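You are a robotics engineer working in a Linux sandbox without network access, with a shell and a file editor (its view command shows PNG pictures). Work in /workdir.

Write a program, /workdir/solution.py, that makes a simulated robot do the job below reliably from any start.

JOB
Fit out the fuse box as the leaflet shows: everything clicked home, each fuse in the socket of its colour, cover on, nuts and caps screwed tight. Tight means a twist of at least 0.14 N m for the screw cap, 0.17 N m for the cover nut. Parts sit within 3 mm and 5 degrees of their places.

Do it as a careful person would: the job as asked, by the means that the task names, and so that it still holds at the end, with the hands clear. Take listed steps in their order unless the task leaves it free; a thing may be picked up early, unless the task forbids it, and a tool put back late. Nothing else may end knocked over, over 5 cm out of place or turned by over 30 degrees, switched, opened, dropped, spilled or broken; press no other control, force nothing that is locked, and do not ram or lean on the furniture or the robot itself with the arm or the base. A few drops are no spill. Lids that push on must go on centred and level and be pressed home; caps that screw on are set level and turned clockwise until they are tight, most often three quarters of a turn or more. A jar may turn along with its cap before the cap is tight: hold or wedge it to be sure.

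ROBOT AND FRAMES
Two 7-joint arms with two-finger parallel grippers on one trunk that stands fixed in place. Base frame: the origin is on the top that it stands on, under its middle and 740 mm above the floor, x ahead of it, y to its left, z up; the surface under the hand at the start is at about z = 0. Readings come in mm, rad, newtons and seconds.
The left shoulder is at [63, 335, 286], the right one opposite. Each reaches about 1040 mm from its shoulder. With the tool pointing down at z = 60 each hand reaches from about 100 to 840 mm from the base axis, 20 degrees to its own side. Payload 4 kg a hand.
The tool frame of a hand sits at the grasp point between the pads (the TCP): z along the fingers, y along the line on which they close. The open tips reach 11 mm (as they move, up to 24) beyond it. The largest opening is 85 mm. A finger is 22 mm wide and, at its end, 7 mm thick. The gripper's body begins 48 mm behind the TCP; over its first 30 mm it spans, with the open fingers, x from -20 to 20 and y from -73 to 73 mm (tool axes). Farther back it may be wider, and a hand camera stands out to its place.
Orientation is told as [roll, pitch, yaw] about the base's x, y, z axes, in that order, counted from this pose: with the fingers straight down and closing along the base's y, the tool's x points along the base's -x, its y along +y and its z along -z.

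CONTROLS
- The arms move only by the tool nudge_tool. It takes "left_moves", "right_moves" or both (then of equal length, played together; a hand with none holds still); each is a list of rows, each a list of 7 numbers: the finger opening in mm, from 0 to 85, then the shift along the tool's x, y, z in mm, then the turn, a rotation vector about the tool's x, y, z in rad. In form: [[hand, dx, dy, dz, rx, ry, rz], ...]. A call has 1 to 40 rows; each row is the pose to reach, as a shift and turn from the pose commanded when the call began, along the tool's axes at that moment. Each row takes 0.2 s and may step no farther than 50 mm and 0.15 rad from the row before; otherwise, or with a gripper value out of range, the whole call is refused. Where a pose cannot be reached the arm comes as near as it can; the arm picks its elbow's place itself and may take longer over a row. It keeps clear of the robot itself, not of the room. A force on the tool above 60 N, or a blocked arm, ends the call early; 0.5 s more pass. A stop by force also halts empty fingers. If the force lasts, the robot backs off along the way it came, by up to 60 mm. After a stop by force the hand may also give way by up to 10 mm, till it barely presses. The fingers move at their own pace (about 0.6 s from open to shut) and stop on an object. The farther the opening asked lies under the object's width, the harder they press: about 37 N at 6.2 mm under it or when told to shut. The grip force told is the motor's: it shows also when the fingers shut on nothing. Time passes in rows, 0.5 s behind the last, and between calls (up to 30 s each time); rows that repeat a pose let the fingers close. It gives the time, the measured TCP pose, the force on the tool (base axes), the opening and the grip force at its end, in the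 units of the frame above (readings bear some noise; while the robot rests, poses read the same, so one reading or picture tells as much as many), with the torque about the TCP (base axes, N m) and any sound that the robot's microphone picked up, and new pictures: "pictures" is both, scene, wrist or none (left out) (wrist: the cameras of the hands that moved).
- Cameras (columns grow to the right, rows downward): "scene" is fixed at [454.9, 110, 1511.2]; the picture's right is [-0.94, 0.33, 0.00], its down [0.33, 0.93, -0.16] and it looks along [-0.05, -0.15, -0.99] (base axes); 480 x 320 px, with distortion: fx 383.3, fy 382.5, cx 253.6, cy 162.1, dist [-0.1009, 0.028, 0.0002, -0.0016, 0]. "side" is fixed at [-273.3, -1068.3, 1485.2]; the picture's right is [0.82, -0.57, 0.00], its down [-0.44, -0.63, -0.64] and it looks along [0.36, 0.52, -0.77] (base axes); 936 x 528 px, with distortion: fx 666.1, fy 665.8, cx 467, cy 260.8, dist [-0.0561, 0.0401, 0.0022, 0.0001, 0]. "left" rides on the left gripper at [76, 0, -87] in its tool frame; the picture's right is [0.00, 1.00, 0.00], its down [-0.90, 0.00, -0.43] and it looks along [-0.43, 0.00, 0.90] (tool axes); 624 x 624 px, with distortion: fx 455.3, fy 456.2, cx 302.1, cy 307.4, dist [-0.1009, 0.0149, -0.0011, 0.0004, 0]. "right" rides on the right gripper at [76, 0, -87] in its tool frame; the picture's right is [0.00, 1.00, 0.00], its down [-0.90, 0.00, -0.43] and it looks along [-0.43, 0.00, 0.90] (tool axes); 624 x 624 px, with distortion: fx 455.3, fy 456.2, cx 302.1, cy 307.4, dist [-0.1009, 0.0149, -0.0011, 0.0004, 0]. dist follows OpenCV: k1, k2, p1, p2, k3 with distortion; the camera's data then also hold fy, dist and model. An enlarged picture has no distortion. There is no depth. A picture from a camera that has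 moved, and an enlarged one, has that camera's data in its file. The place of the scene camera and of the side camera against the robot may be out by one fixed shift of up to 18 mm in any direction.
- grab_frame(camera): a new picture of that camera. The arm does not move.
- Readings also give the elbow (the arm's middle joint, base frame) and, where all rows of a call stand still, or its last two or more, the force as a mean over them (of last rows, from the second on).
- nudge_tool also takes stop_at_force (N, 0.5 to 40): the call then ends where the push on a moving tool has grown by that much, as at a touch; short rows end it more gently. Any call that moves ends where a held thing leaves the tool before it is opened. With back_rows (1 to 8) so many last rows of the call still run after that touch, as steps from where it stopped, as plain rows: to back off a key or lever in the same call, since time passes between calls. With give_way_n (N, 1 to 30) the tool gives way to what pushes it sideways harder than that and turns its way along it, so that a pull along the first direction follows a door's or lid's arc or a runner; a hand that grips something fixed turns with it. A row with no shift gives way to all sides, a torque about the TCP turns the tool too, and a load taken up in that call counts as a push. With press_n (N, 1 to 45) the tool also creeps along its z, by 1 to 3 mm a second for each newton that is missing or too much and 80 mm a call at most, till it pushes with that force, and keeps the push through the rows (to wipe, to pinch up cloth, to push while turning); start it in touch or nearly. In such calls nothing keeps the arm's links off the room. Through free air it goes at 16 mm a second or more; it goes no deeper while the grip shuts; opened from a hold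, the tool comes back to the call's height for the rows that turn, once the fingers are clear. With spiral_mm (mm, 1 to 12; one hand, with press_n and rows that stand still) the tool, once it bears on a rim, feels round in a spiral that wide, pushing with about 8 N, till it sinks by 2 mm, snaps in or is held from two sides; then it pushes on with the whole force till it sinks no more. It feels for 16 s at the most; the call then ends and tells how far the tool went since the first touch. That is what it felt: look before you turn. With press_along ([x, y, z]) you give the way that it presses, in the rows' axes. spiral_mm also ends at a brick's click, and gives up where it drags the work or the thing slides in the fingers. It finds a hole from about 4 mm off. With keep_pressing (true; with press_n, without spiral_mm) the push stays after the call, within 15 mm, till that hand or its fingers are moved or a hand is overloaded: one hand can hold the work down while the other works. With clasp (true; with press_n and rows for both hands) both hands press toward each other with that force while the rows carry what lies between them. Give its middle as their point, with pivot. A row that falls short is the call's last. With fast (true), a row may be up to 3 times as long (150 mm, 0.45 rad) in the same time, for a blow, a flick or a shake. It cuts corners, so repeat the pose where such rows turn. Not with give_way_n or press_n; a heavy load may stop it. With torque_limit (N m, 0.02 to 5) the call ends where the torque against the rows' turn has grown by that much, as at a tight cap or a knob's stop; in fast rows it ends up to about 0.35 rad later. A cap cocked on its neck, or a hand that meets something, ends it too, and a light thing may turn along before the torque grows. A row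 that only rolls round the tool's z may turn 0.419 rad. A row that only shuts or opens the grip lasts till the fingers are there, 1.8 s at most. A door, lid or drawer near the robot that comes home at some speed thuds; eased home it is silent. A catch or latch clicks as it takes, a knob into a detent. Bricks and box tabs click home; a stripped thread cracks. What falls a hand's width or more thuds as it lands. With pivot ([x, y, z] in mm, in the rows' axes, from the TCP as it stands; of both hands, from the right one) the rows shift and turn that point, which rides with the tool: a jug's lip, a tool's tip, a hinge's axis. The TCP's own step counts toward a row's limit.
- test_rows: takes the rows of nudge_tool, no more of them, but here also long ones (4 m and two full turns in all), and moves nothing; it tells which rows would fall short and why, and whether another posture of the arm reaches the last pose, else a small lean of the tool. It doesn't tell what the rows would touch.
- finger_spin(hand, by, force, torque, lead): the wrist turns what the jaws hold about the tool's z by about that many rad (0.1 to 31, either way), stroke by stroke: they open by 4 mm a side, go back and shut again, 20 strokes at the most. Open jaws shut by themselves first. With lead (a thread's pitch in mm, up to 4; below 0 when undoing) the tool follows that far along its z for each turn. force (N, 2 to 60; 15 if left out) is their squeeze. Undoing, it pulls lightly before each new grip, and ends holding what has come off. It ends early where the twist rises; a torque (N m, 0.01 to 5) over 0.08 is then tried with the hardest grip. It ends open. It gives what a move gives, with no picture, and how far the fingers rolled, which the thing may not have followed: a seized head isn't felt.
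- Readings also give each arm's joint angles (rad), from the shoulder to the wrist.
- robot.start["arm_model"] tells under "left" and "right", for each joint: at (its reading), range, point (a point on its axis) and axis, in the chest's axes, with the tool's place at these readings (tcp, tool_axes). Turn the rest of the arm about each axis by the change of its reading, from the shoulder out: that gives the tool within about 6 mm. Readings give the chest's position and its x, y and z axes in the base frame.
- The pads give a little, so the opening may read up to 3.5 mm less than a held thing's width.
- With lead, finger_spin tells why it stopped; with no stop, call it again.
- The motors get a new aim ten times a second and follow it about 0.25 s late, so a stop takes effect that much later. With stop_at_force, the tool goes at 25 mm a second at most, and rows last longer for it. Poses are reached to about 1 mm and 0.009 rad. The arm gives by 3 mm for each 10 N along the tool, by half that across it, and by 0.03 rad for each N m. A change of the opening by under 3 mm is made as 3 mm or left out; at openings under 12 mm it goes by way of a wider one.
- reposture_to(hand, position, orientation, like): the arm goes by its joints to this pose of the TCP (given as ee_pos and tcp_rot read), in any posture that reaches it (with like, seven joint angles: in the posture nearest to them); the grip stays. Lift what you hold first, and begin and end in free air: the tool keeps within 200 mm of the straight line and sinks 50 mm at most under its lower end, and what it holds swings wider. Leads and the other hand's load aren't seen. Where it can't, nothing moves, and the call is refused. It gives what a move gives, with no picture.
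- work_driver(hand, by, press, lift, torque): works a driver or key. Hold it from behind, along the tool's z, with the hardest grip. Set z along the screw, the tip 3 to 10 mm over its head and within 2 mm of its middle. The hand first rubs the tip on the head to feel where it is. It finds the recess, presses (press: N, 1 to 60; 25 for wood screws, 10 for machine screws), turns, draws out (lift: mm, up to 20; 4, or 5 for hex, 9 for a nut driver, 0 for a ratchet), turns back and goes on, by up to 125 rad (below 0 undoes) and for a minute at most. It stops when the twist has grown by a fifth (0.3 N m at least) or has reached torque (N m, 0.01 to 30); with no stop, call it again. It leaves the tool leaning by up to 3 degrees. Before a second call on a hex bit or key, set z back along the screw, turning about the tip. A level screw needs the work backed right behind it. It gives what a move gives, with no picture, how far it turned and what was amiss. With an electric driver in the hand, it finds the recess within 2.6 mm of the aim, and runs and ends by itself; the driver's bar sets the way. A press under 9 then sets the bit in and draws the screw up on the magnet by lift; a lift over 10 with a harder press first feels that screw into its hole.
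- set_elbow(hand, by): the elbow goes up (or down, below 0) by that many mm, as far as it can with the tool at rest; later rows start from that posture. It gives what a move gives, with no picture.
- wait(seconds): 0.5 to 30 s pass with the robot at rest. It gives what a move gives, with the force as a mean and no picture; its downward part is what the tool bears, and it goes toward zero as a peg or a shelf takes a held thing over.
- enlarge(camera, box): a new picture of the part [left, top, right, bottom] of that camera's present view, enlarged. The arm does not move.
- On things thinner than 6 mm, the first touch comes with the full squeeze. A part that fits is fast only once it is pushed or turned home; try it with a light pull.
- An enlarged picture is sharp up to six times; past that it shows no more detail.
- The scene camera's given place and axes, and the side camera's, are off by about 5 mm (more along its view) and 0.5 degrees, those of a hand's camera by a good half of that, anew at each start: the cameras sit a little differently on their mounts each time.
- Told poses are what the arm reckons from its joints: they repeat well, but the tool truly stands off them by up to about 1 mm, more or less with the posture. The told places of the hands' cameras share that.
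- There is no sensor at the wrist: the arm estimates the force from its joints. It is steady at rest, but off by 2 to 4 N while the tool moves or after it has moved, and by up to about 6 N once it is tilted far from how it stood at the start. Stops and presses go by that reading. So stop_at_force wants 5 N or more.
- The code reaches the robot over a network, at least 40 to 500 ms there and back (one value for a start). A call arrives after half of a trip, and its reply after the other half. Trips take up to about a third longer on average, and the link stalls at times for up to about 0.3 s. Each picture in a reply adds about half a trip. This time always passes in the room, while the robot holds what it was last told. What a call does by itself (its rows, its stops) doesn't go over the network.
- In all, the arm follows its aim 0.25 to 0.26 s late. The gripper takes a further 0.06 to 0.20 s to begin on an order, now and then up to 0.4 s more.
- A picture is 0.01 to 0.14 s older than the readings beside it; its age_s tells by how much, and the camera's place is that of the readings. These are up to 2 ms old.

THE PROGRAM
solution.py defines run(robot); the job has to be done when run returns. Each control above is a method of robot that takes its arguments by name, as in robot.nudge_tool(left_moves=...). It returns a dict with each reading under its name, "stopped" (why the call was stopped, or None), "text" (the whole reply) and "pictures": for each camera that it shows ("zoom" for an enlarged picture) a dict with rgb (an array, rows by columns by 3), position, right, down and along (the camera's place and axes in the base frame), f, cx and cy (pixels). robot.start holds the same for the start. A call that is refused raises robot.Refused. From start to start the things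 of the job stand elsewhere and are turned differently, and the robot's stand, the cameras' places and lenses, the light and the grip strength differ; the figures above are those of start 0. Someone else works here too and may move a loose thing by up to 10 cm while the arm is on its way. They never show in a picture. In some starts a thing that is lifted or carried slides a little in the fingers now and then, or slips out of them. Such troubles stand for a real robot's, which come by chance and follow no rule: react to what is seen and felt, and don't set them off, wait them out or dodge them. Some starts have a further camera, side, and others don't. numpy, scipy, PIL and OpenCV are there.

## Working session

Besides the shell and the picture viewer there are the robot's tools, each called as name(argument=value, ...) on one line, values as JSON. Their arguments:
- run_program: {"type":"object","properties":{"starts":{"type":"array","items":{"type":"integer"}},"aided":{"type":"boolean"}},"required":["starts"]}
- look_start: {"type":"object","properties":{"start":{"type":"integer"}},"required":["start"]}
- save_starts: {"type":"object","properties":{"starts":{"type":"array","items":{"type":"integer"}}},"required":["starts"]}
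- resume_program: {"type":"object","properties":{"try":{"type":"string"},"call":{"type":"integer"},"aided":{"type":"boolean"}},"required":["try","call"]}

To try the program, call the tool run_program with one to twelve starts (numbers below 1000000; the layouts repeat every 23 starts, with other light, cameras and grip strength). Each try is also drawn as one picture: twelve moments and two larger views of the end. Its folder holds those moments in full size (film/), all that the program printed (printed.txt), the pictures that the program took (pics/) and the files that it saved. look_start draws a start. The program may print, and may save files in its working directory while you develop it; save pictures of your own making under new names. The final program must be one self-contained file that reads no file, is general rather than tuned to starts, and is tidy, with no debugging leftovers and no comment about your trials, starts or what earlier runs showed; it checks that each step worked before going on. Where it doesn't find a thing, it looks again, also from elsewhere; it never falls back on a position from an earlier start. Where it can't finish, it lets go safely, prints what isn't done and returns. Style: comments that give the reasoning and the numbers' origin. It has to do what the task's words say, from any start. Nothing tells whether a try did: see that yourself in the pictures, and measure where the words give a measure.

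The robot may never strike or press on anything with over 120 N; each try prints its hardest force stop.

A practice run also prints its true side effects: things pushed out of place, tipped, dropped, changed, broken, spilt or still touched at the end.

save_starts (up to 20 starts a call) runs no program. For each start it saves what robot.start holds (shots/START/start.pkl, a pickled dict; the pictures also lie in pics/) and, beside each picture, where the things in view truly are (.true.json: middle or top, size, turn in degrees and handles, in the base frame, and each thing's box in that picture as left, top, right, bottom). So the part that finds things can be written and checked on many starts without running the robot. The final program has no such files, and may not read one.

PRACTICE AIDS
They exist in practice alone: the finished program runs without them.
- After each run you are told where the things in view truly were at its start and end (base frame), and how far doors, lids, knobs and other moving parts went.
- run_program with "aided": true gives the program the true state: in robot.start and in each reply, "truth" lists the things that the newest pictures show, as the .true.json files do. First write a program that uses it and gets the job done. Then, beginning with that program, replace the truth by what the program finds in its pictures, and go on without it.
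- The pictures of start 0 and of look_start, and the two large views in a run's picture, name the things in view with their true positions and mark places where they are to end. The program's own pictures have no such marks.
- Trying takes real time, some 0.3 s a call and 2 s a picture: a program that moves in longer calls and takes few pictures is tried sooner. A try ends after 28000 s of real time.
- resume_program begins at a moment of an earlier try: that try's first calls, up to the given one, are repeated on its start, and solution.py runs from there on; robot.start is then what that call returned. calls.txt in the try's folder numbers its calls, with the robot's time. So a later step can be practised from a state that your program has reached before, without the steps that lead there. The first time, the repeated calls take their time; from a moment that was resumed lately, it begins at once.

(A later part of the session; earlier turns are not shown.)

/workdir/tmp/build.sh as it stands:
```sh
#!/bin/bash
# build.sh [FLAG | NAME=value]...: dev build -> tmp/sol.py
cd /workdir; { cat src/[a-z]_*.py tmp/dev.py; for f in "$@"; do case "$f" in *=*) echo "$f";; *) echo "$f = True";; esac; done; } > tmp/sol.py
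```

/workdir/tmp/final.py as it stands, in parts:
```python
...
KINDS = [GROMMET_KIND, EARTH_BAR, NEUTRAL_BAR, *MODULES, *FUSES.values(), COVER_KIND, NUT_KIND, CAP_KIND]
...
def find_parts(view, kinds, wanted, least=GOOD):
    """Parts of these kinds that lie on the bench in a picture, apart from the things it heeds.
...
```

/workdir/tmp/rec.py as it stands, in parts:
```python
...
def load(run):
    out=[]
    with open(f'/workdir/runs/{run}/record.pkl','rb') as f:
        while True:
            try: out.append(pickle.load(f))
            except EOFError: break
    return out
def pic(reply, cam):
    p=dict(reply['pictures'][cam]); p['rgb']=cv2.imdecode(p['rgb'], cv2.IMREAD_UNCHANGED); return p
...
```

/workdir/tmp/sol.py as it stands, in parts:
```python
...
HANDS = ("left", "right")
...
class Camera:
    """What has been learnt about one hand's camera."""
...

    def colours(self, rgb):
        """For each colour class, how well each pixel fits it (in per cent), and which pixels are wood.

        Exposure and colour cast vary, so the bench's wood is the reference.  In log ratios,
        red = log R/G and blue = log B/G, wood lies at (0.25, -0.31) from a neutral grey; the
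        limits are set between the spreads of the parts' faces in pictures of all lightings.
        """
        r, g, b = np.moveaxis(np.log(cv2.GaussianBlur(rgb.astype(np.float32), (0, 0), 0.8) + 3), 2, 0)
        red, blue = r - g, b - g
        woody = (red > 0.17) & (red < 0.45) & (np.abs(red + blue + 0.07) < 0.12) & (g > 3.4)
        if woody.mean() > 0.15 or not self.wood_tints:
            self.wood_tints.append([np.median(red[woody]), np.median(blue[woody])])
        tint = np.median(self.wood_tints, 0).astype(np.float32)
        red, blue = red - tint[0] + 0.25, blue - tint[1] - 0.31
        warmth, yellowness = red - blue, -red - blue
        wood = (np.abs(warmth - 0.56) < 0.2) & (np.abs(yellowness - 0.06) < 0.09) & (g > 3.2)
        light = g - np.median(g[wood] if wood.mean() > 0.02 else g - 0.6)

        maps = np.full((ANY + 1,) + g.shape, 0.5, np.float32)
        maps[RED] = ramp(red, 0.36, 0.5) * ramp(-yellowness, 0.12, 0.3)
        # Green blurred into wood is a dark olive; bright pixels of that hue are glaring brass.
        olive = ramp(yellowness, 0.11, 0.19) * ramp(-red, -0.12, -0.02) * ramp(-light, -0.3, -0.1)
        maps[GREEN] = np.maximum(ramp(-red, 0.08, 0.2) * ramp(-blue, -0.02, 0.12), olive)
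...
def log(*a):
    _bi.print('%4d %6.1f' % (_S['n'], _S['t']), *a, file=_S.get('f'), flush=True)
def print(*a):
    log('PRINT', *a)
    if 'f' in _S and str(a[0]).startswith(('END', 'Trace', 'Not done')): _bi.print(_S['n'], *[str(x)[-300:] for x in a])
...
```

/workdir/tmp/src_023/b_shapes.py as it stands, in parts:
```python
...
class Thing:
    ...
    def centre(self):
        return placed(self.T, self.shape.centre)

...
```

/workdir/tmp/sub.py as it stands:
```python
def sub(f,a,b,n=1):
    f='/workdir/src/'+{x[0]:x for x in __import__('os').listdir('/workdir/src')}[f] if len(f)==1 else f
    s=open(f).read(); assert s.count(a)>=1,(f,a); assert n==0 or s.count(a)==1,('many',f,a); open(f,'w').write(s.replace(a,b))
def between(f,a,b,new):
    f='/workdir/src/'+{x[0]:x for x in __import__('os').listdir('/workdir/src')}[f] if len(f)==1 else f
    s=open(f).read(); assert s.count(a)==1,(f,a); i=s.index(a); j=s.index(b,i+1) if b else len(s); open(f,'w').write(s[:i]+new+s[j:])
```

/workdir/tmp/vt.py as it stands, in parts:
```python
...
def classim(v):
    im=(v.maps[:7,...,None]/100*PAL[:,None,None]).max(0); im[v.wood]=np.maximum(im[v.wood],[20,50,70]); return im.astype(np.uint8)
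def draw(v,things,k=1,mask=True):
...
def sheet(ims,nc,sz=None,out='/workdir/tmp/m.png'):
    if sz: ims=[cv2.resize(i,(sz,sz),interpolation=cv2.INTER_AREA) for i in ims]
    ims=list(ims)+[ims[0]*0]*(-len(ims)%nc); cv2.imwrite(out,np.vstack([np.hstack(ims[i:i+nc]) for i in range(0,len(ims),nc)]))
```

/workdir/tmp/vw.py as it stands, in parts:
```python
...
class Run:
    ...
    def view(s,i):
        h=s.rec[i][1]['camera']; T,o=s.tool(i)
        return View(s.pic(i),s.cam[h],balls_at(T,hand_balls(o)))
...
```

View /workdir/tmp/m.png

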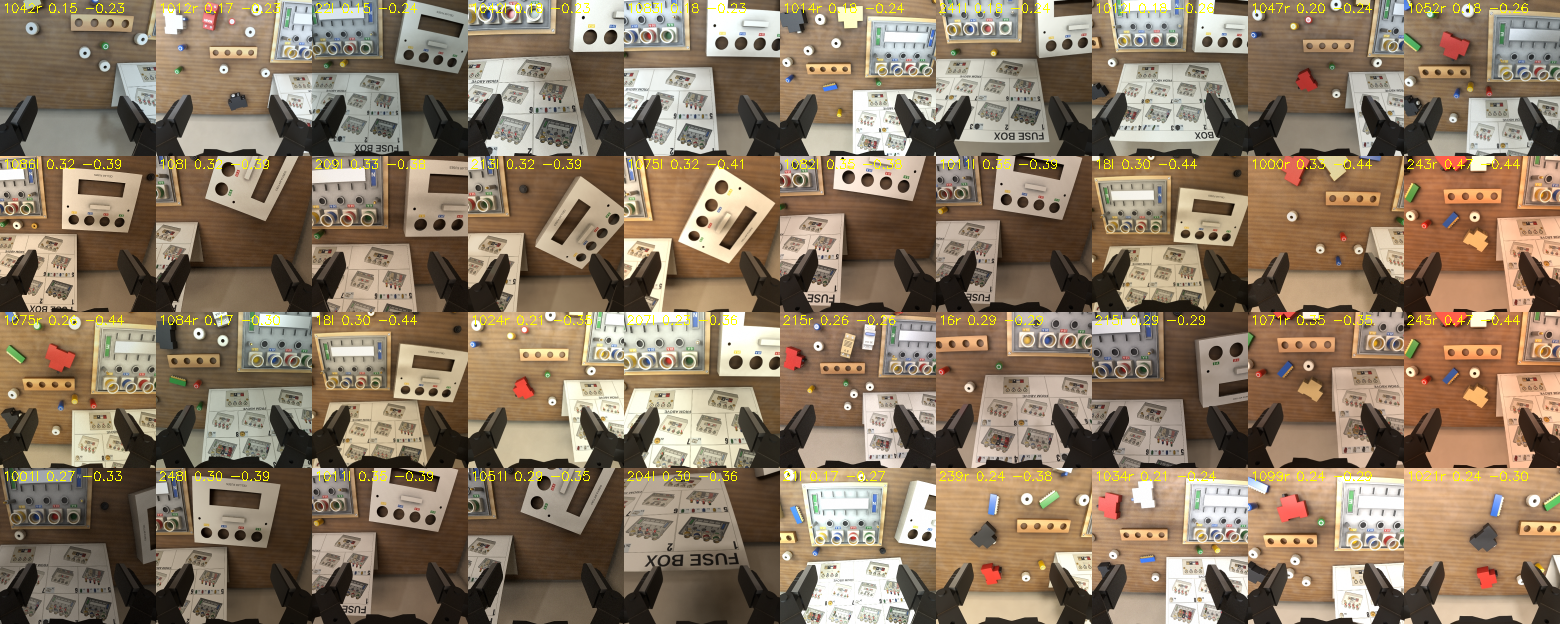

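```bash
cd /workdir/tmp; cat > e91.py <<'EOF'
from sub import *
sub('d', """        red, blue = r - g, b - g
        woody = (red > 0.17) & (red < 0.45) & (np.abs(red + blue + 0.07) < 0.12) & (g > 3.4)
        if woody.mean() > 0.15 or not self.wood_tints:
            self.wood_tints.append([np.median(red[woody]), np.median(blue[woody])])
        tint = np.median(self.wood_tints, 0).astype(np.float32)
        red, blue = red - tint[0] + 0.25, blue - tint[1] - 0.31
""", """        red, blue = r - g, b - g
        tint = self.wood_tint(red[g > 3.4], blue[g > 3.4])
        red, blue = red - tint[0] + 0.25, blue - tint[1] - 0.31
        # Under a warm cast red is the first to be cut off, which would turn a glaring white green.
        red = np.where(r > np.log(253), np.maximum(red, -0.05), red)
""")
sub('d', """    def colours(self, rgb):
""", """    def wood_tint(self, red, blue):
        \"\"\"The colour of the bench's wood, with one more picture's pixels taken into account.\"\"\"
        if self.wood_tints:
            rough = np.median(self.wood_tints, 0)
        else:
            # The first picture is taken from on high.  There wood makes up a third or more of
            # the pixels, and the things of a yet warmer colour less than a tenth.
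            low, high = np.percentile(red - blue, [75, 85])
            rough = [np.median(ratio[(red - blue >= low) & (red - blue <= high)]) for ratio in (red, blue)]
        woody = (np.abs(red - rough[0] - 0.05) < 0.14) & (np.abs(red + blue - sum(rough)) < 0.12)
        if woody.mean() > 0.18 or not self.wood_tints:
            self.wood_tints.append([np.median(red[woody]), np.median(blue[woody])])
        return np.median(self.wood_tints, 0).astype(np.float32)

    def colours(self, rgb):
""")
EOF
python e91.py; cp sol.py sol028.py; bash build.sh GO_ON LIMIT=6500
cat > t73.py <<'EOF'
from vt import *
import sol028, glob
from rec import load,pic
def ratios(rgb):
    r,g,b=np.moveaxis(np.log(cv2.GaussianBlur(rgb.astype(np.float32),(0,0),.8)+3),2,0); return r-g,b-g,g
for f in sorted(glob.glob('/workdir/runs/02[68]*/record.pkl')+glob.glob('/workdir/runs/027*21?/record.pkl')):
    F=open(f,'rb'); rec=[]
    for i in range(70): rec.append(pickle.load(F))
    line=f.split('/')[-2]
    for h in HANDS:
        new=Camera(); old=[]; first=None
        for n,k,r in rec:
            if n=='grab_frame' and k['camera']==h:
                red,blue,g=ratios(pic(r,h)['rgb'])
                t=new.wood_tint(red[g>3.4],blue[g>3.4]); first=t if first is None else first
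                woody=(red>.17)&(red<.45)&(np.abs(red+blue+.07)<.12)&(g>3.4)
                if woody.mean()>.15 or not old: old.append([np.median(red[woody]),np.median(blue[woody])])
        o=np.median(old,0)
        line+='  %s old %.3f %.3f new%+.3f %+.3f first%+.3f %+.3f n %d/%d'%(h[0],*o,*(t-o),*(first-o),len(new.wood_tints),len(old))
    print(line)
EOF
time python t73.py
```

```text
026_start200  l old 0.256 -0.295 new-0.000 +0.002 first-0.000 +0.001 n 16/16  r old 0.286 -0.329 new+0.001 -0.000 first-0.007 +0.017 n 4/4
026_start201  l old 0.234 -0.284 new-0.001 +0.001 first-0.005 +0.010 n 8/8  r old 0.243 -0.289 new-0.001 +0.002 first+0.001 -0.003 n 13/13
026_start202  l old 0.287 -0.356 new+0.002 -0.006 first-0.001 -0.002 n 10/10  r old 0.204 -0.293 new-0.004 +0.005 first-0.007 +0.014 n 9/9
026_start203  l old 0.237 -0.253 new-0.001 +0.002 first-0.003 +0.009 n 7/7  r old 0.242 -0.239 new-0.001 +0.003 first+0.004 -0.007 n 12/11
026_start204  l old 0.287 -0.338 new+0.003 -0.000 first-0.001 +0.005 n 11/11  r old 0.265 -0.305 new+0.000 +0.000 first+0.006 -0.010 n 7/7
026_start205  l old 0.284 -0.378 new+0.001 -0.003 first+0.001 -0.003 n 5/5  r old 0.246 -0.344 new-0.001 -0.001 first-0.002 -0.001 n 12/12
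026_start206  l old 0.282 -0.321 new+0.002 -0.003 first+0.001 -0.002 n 16/16  r old 0.300 -0.353 new+0.003 -0.003 first-0.003 +0.007 n 7/7
026_start207  l old 0.213 -0.342 new-0.006 +0.001 first-0.009 +0.000 n 8/8  r old 0.265 -0.370 new+0.000 -0.003 first+0.006 -0.008 n 9/9
026_start208  l old 0.235 -0.319 new-0.001 +0.000 first-0.001 -0.005 n 11/11  r old 0.232 -0.312 new-0.002 +0.000 first-0.005 +0.003 n 9/9
026_start209  l old 0.313 -0.347 new+0.005 -0.008 first+0.005 -0.010 n 10/10  r old 0.269 -0.324 new-0.001 +0.001 first-0.009 +0.013 n 10/11
027_start210  l old 0.278 -0.364 new+0.000 -0.002 first-0.003 +0.005 n 5/5  r old 0.294 -0.363 new+0.002 -0.003 first+0.000 -0.003 n 14/14
027_start211  l old 0.244 -0.366 new-0.001 -0.001 first-0.001 +0.003 n 15/15  r old 0.253 -0.346 new-0.001 -0.000 first-0.007 +0.012 n 3/3
027_start212  l old 0.247 -0.307 new-0.000 +0.001 first-0.002 +0.001 n 15/15  r old 0.222 -0.296 new-0.001 +0.001 first-0.006 +0.011 n 12/12
027_start213  l old 0.295 -0.370 new+0.003 -0.004 first-0.012 +0.007 n 13/14  r old 0.255 -0.312 new+0.000 +0.000 first+0.006 -0.009 n 6/6
027_start214  l old 0.260 -0.325 new+0.000 +0.000 first-0.000 +0.002 n 8/8  r old 0.257 -0.334 new-0.000 +0.000 first-0.002 +0.005 n 11/11
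027_start215  l old 0.274 -0.266 new+0.000 +0.001 first+0.000 -0.001 n 8/8  r old 0.256 -0.252 new-0.001 +0.004 first-0.003 +0.014 n 11/11
028_start230  l old 0.267 -0.334 new+0.000 -0.001 first-0.006 +0.002 n 14/14  r old 0.304 -0.358 new+0.005 -0.005 first+0.009 -0.010 n 8/8
028_start231  l old 0.285 -0.359 new+0.002 -0.005 first-0.003 +0.002 n 5/5  r old 0.224 -0.322 new-0.003 +0.001 first-0.002 -0.001 n 14/14
028_start235  l old 0.251 -0.277 new-0.002 +0.003 first-0.017 +0.010 n 9/9  r old 0.208 -0.278 new-0.005 +0.005 first+0.001 -0.000 n 8/8
028_start237  l old 0.256 -0.307 new+0.000 +0.002 first+0.000 -0.000 n 9/9  r old 0.253 -0.301 new-0.000 +0.002 first-0.003 +0.007 n 10/10
028_start239  l old 0.254 -0.372 new-0.001 -0.001 first-0.009 +0.001 n 15/15  r old 0.245 -0.354 new-0.001 -0.001 first+0.015 -0.007 n 6/6
028_start240  l old 0.268 -0.323 new+0.002 -0.003 first+0.005 -0.010 n 15/15  r old 0.295 -0.333 new+0.007 -0.005 first-0.005 +0.004 n 7/8
028_start241  l old 0.191 -0.256 new-0.005 +0.005 first-0.004 +0.005 n 10/10  r old 0.188 -0.263 new-0.007 +0.009 first+0.004 -0.006 n 10/10
028_start243  l old 0.237 -0.293 new-0.001 +0.002 first-0.000 -0.000 n 12/12  r old 0.317 -0.308 new+0.135 -0.112 first+0.140 -0.114 n 15/15
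028_start248  l old 0.279 -0.339 new+0.001 -0.001 first-0.002 +0.001 n 12/12  r old 0.304 -0.343 new+0.003 -0.003 first+0.005 -0.009 n 10/11
028_start250  l old 0.203 -0.326 new-0.004 +0.003 first-0.005 +0.007 n 8/8  r old 0.208 -0.317 new-0.003 +0.002 first+0.008 -0.014 n 10/10
real	0m12.626s
user	0m11.659s
sys	0m0.316s
```

```bash
cd /workdir/tmp; cat > t70.py <<'EOF'
from vw import *
R=Run('028_start243')
ims=[]
looks=[i for i,(n,k,r) in enumerate(R.rec) if n=='grab_frame' and k['camera']=='right']
print(looks[:20])
for c in (11,50,56,70):
    v=R.view(c); h=R.rec[c][1]['camera']
    parts=find_parts(v,KINDS,lambda p:np.ones(len(p),bool))
    print(c,[(p.kind.name,p.centre.round().tolist(),round(float(p.quality),2)) for p in parts])
    ims+=[draw(v,parts),classim(v)]
sheet(ims,4,400)
EOF
python t70.py
```

```text
[9, 11, 14, 16, 48, 50, 52, 54, 56, 58, 60, 62, 64, 66, 68, 70, 71, 83, 84, 96]
11 [('nut', [186.0, -10.0, 7.0], 0.96), ('nut', [209.0, 53.0, 7.0], 0.96)]
50 [('timer', [334.0, -495.0, 18.0], 0.81), ('earth-leakage breaker', [337.0, -245.0, 18.0], 0.78), ('bell transformer', [601.0, -266.0, 18.0], 0.7), ('neutral bar', [536.0, -360.0, 7.0], 0.95), ('earth bar', [435.0, -484.0, 7.0], 0.94), ('yellow fuse', [265.0, -239.0, 25.0], 0.95), ('cap', [158.0, -326.0, 17.0], 0.83), ('red fuse', [540.0, -443.0, 25.0], 0.93), ('cap', [510.0, -493.0, 17.0], 0.72), ('cap', [516.0, -273.0, 17.0], 0.65), ('nut', [435.0, -358.0, 12.0], 0.52)]
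56 [('main switch', [341.0, -346.0, 18.0], 0.84), ('bell transformer', [602.0, -266.0, 18.0], 0.85), ('earth-leakage breaker', [337.0, -246.0, 18.0], 0.74), ('earth bar', [436.0, -485.0, 7.0], 0.93), ('neutral bar', [536.0, -361.0, 7.0], 0.97), ('cap', [511.0, -494.0, 17.0], 0.78), ('yellow fuse', [265.0, -240.0, 25.0], 0.73), ('cap', [516.0, -274.0, 17.0], 0.67), ('red fuse', [540.0, -444.0, 25.0], 0.96)]
70 [('grommet', [239.0, 233.0, 13.0], 0.75), ('grommet', [153.0, 272.0, 13.0], 0.8)]
```

View /workdir/tmp/m.png

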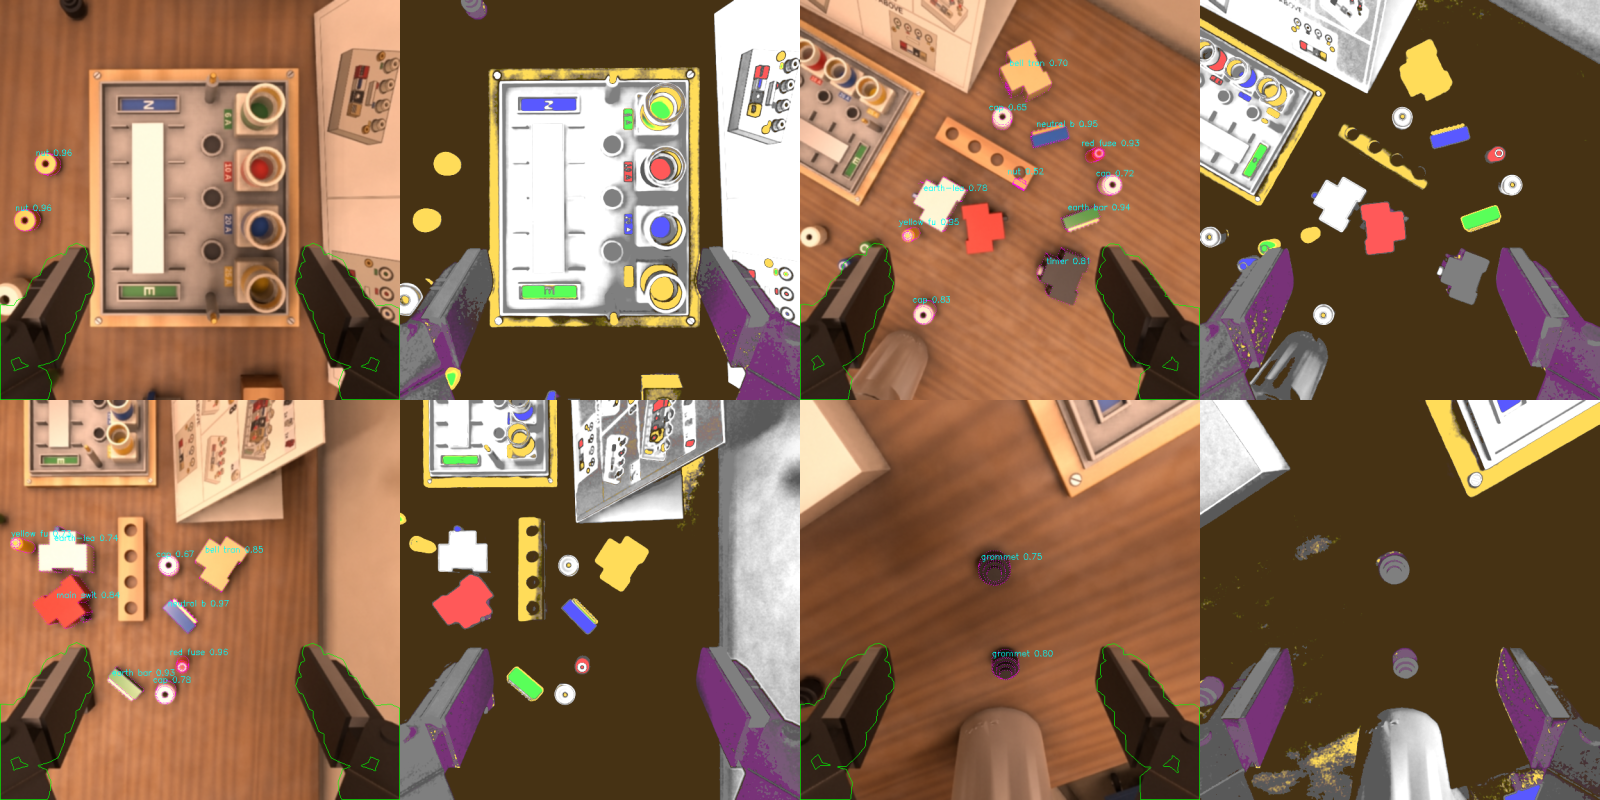

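```bash
cd /workdir/tmp; cat > t74.py <<'EOF'
import sys,glob,cv2,numpy as np
ims=[]
for d in sorted(glob.glob(f'/workdir/runs/{sys.argv[1]}_start*')):
    n=d.split('start')[1]
    if n in sys.argv[2:]: continue
    f=sorted(p for p in glob.glob(d+'/pics/*.png') if 'left' in p or 'right' in p)
    f.sort(key=lambda p:int(p.split('/')[-1].split('_')[0]))
    im=cv2.resize(cv2.imread(f[-1])[40:470,60:564],(378,322),interpolation=cv2.INTER_AREA); cv2.putText(im,n,(3,18),0,.6,(0,255,255),2); ims.append(im)
ims+=[ims[0]*0]*(-len(ims)%4)
cv2.imwrite('m.png',np.vstack([np.hstack(ims[i:i+4]) for i in range(0,len(ims),4)]))
EOF
python t74.py 028 243; cd ../runs; for d in 028_*; do [ $d != 028_start243 ] && echo $d $(grep -o 'rolled [0-9.]* of' $d/log.txt | cut -d' ' -f2 | tr '\n' ' ') '|' $(grep -o 'check.*support [0-9.]*' $d/log.txt | awk '{print $NF}' | sort -n | head -2 | tr '\n' ' ') felt $(grep -c felt $d/log.txt); done; cd ../tmp; cp sol.py /dev/null; bash build.sh LIMIT=6000; python -m py_compile sol.py && cp sol.py ../solution.py
```

```text
028_start230 17.6 33.2 37.9 13.8 29.5 38.2 14.7 18.5 16.2 18.3 14.0 18.7 14.3 18.6 | 0.48 0.51 felt 0
028_start231 14.3 30.0 37.9 15.5 31.2 37.9 13.8 18.5 14.7 18.5 17.1 18.3 13.6 18.3 | 0.40 0.44 felt 0
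028_start235 13.8 29.5 37.8 13.6 29.3 37.6 13.8 18.5 12.9 18.7 13.6 18.3 13.6 18.6 | 0.54 0.60 felt 0
028_start237 14.3 30.0 38.3 15.5 31.2 37.8 14.0 18.7 17.8 18.5 14.8 18.7 16.6 18.7 | 0.44 0.44 felt 0
028_start239 13.6 29.3 38.1 14.0 29.7 38.0 14.5 18.8 13.6 18.3 14.3 18.6 14.5 18.3 | 0.44 0.53 felt 0
028_start240 14.0 29.5 38.2 16.6 32.3 37.9 16.1 18.6 15.9 18.4 15.7 18.2 16.9 18.6 | 0.49 0.51 felt 0
028_start241 14.1 29.8 37.7 12.9 28.6 38.0 16.9 18.6 18.0 18.7 14.1 18.4 14.0 18.7 | 0.36 0.49 felt 1
028_start248 16.1 31.9 37.6 18.0 34.2 38.0 14.0 18.7 15.2 18.6 13.6 18.8 13.6 18.3 | 0.59 0.60 felt 0
028_start250 14.5 30.2 38.0 15.9 31.8 38.1 15.0 18.4 15.2 18.6 14.7 18.5 14.5 18.3 | 0.57 0.61 felt 0
```

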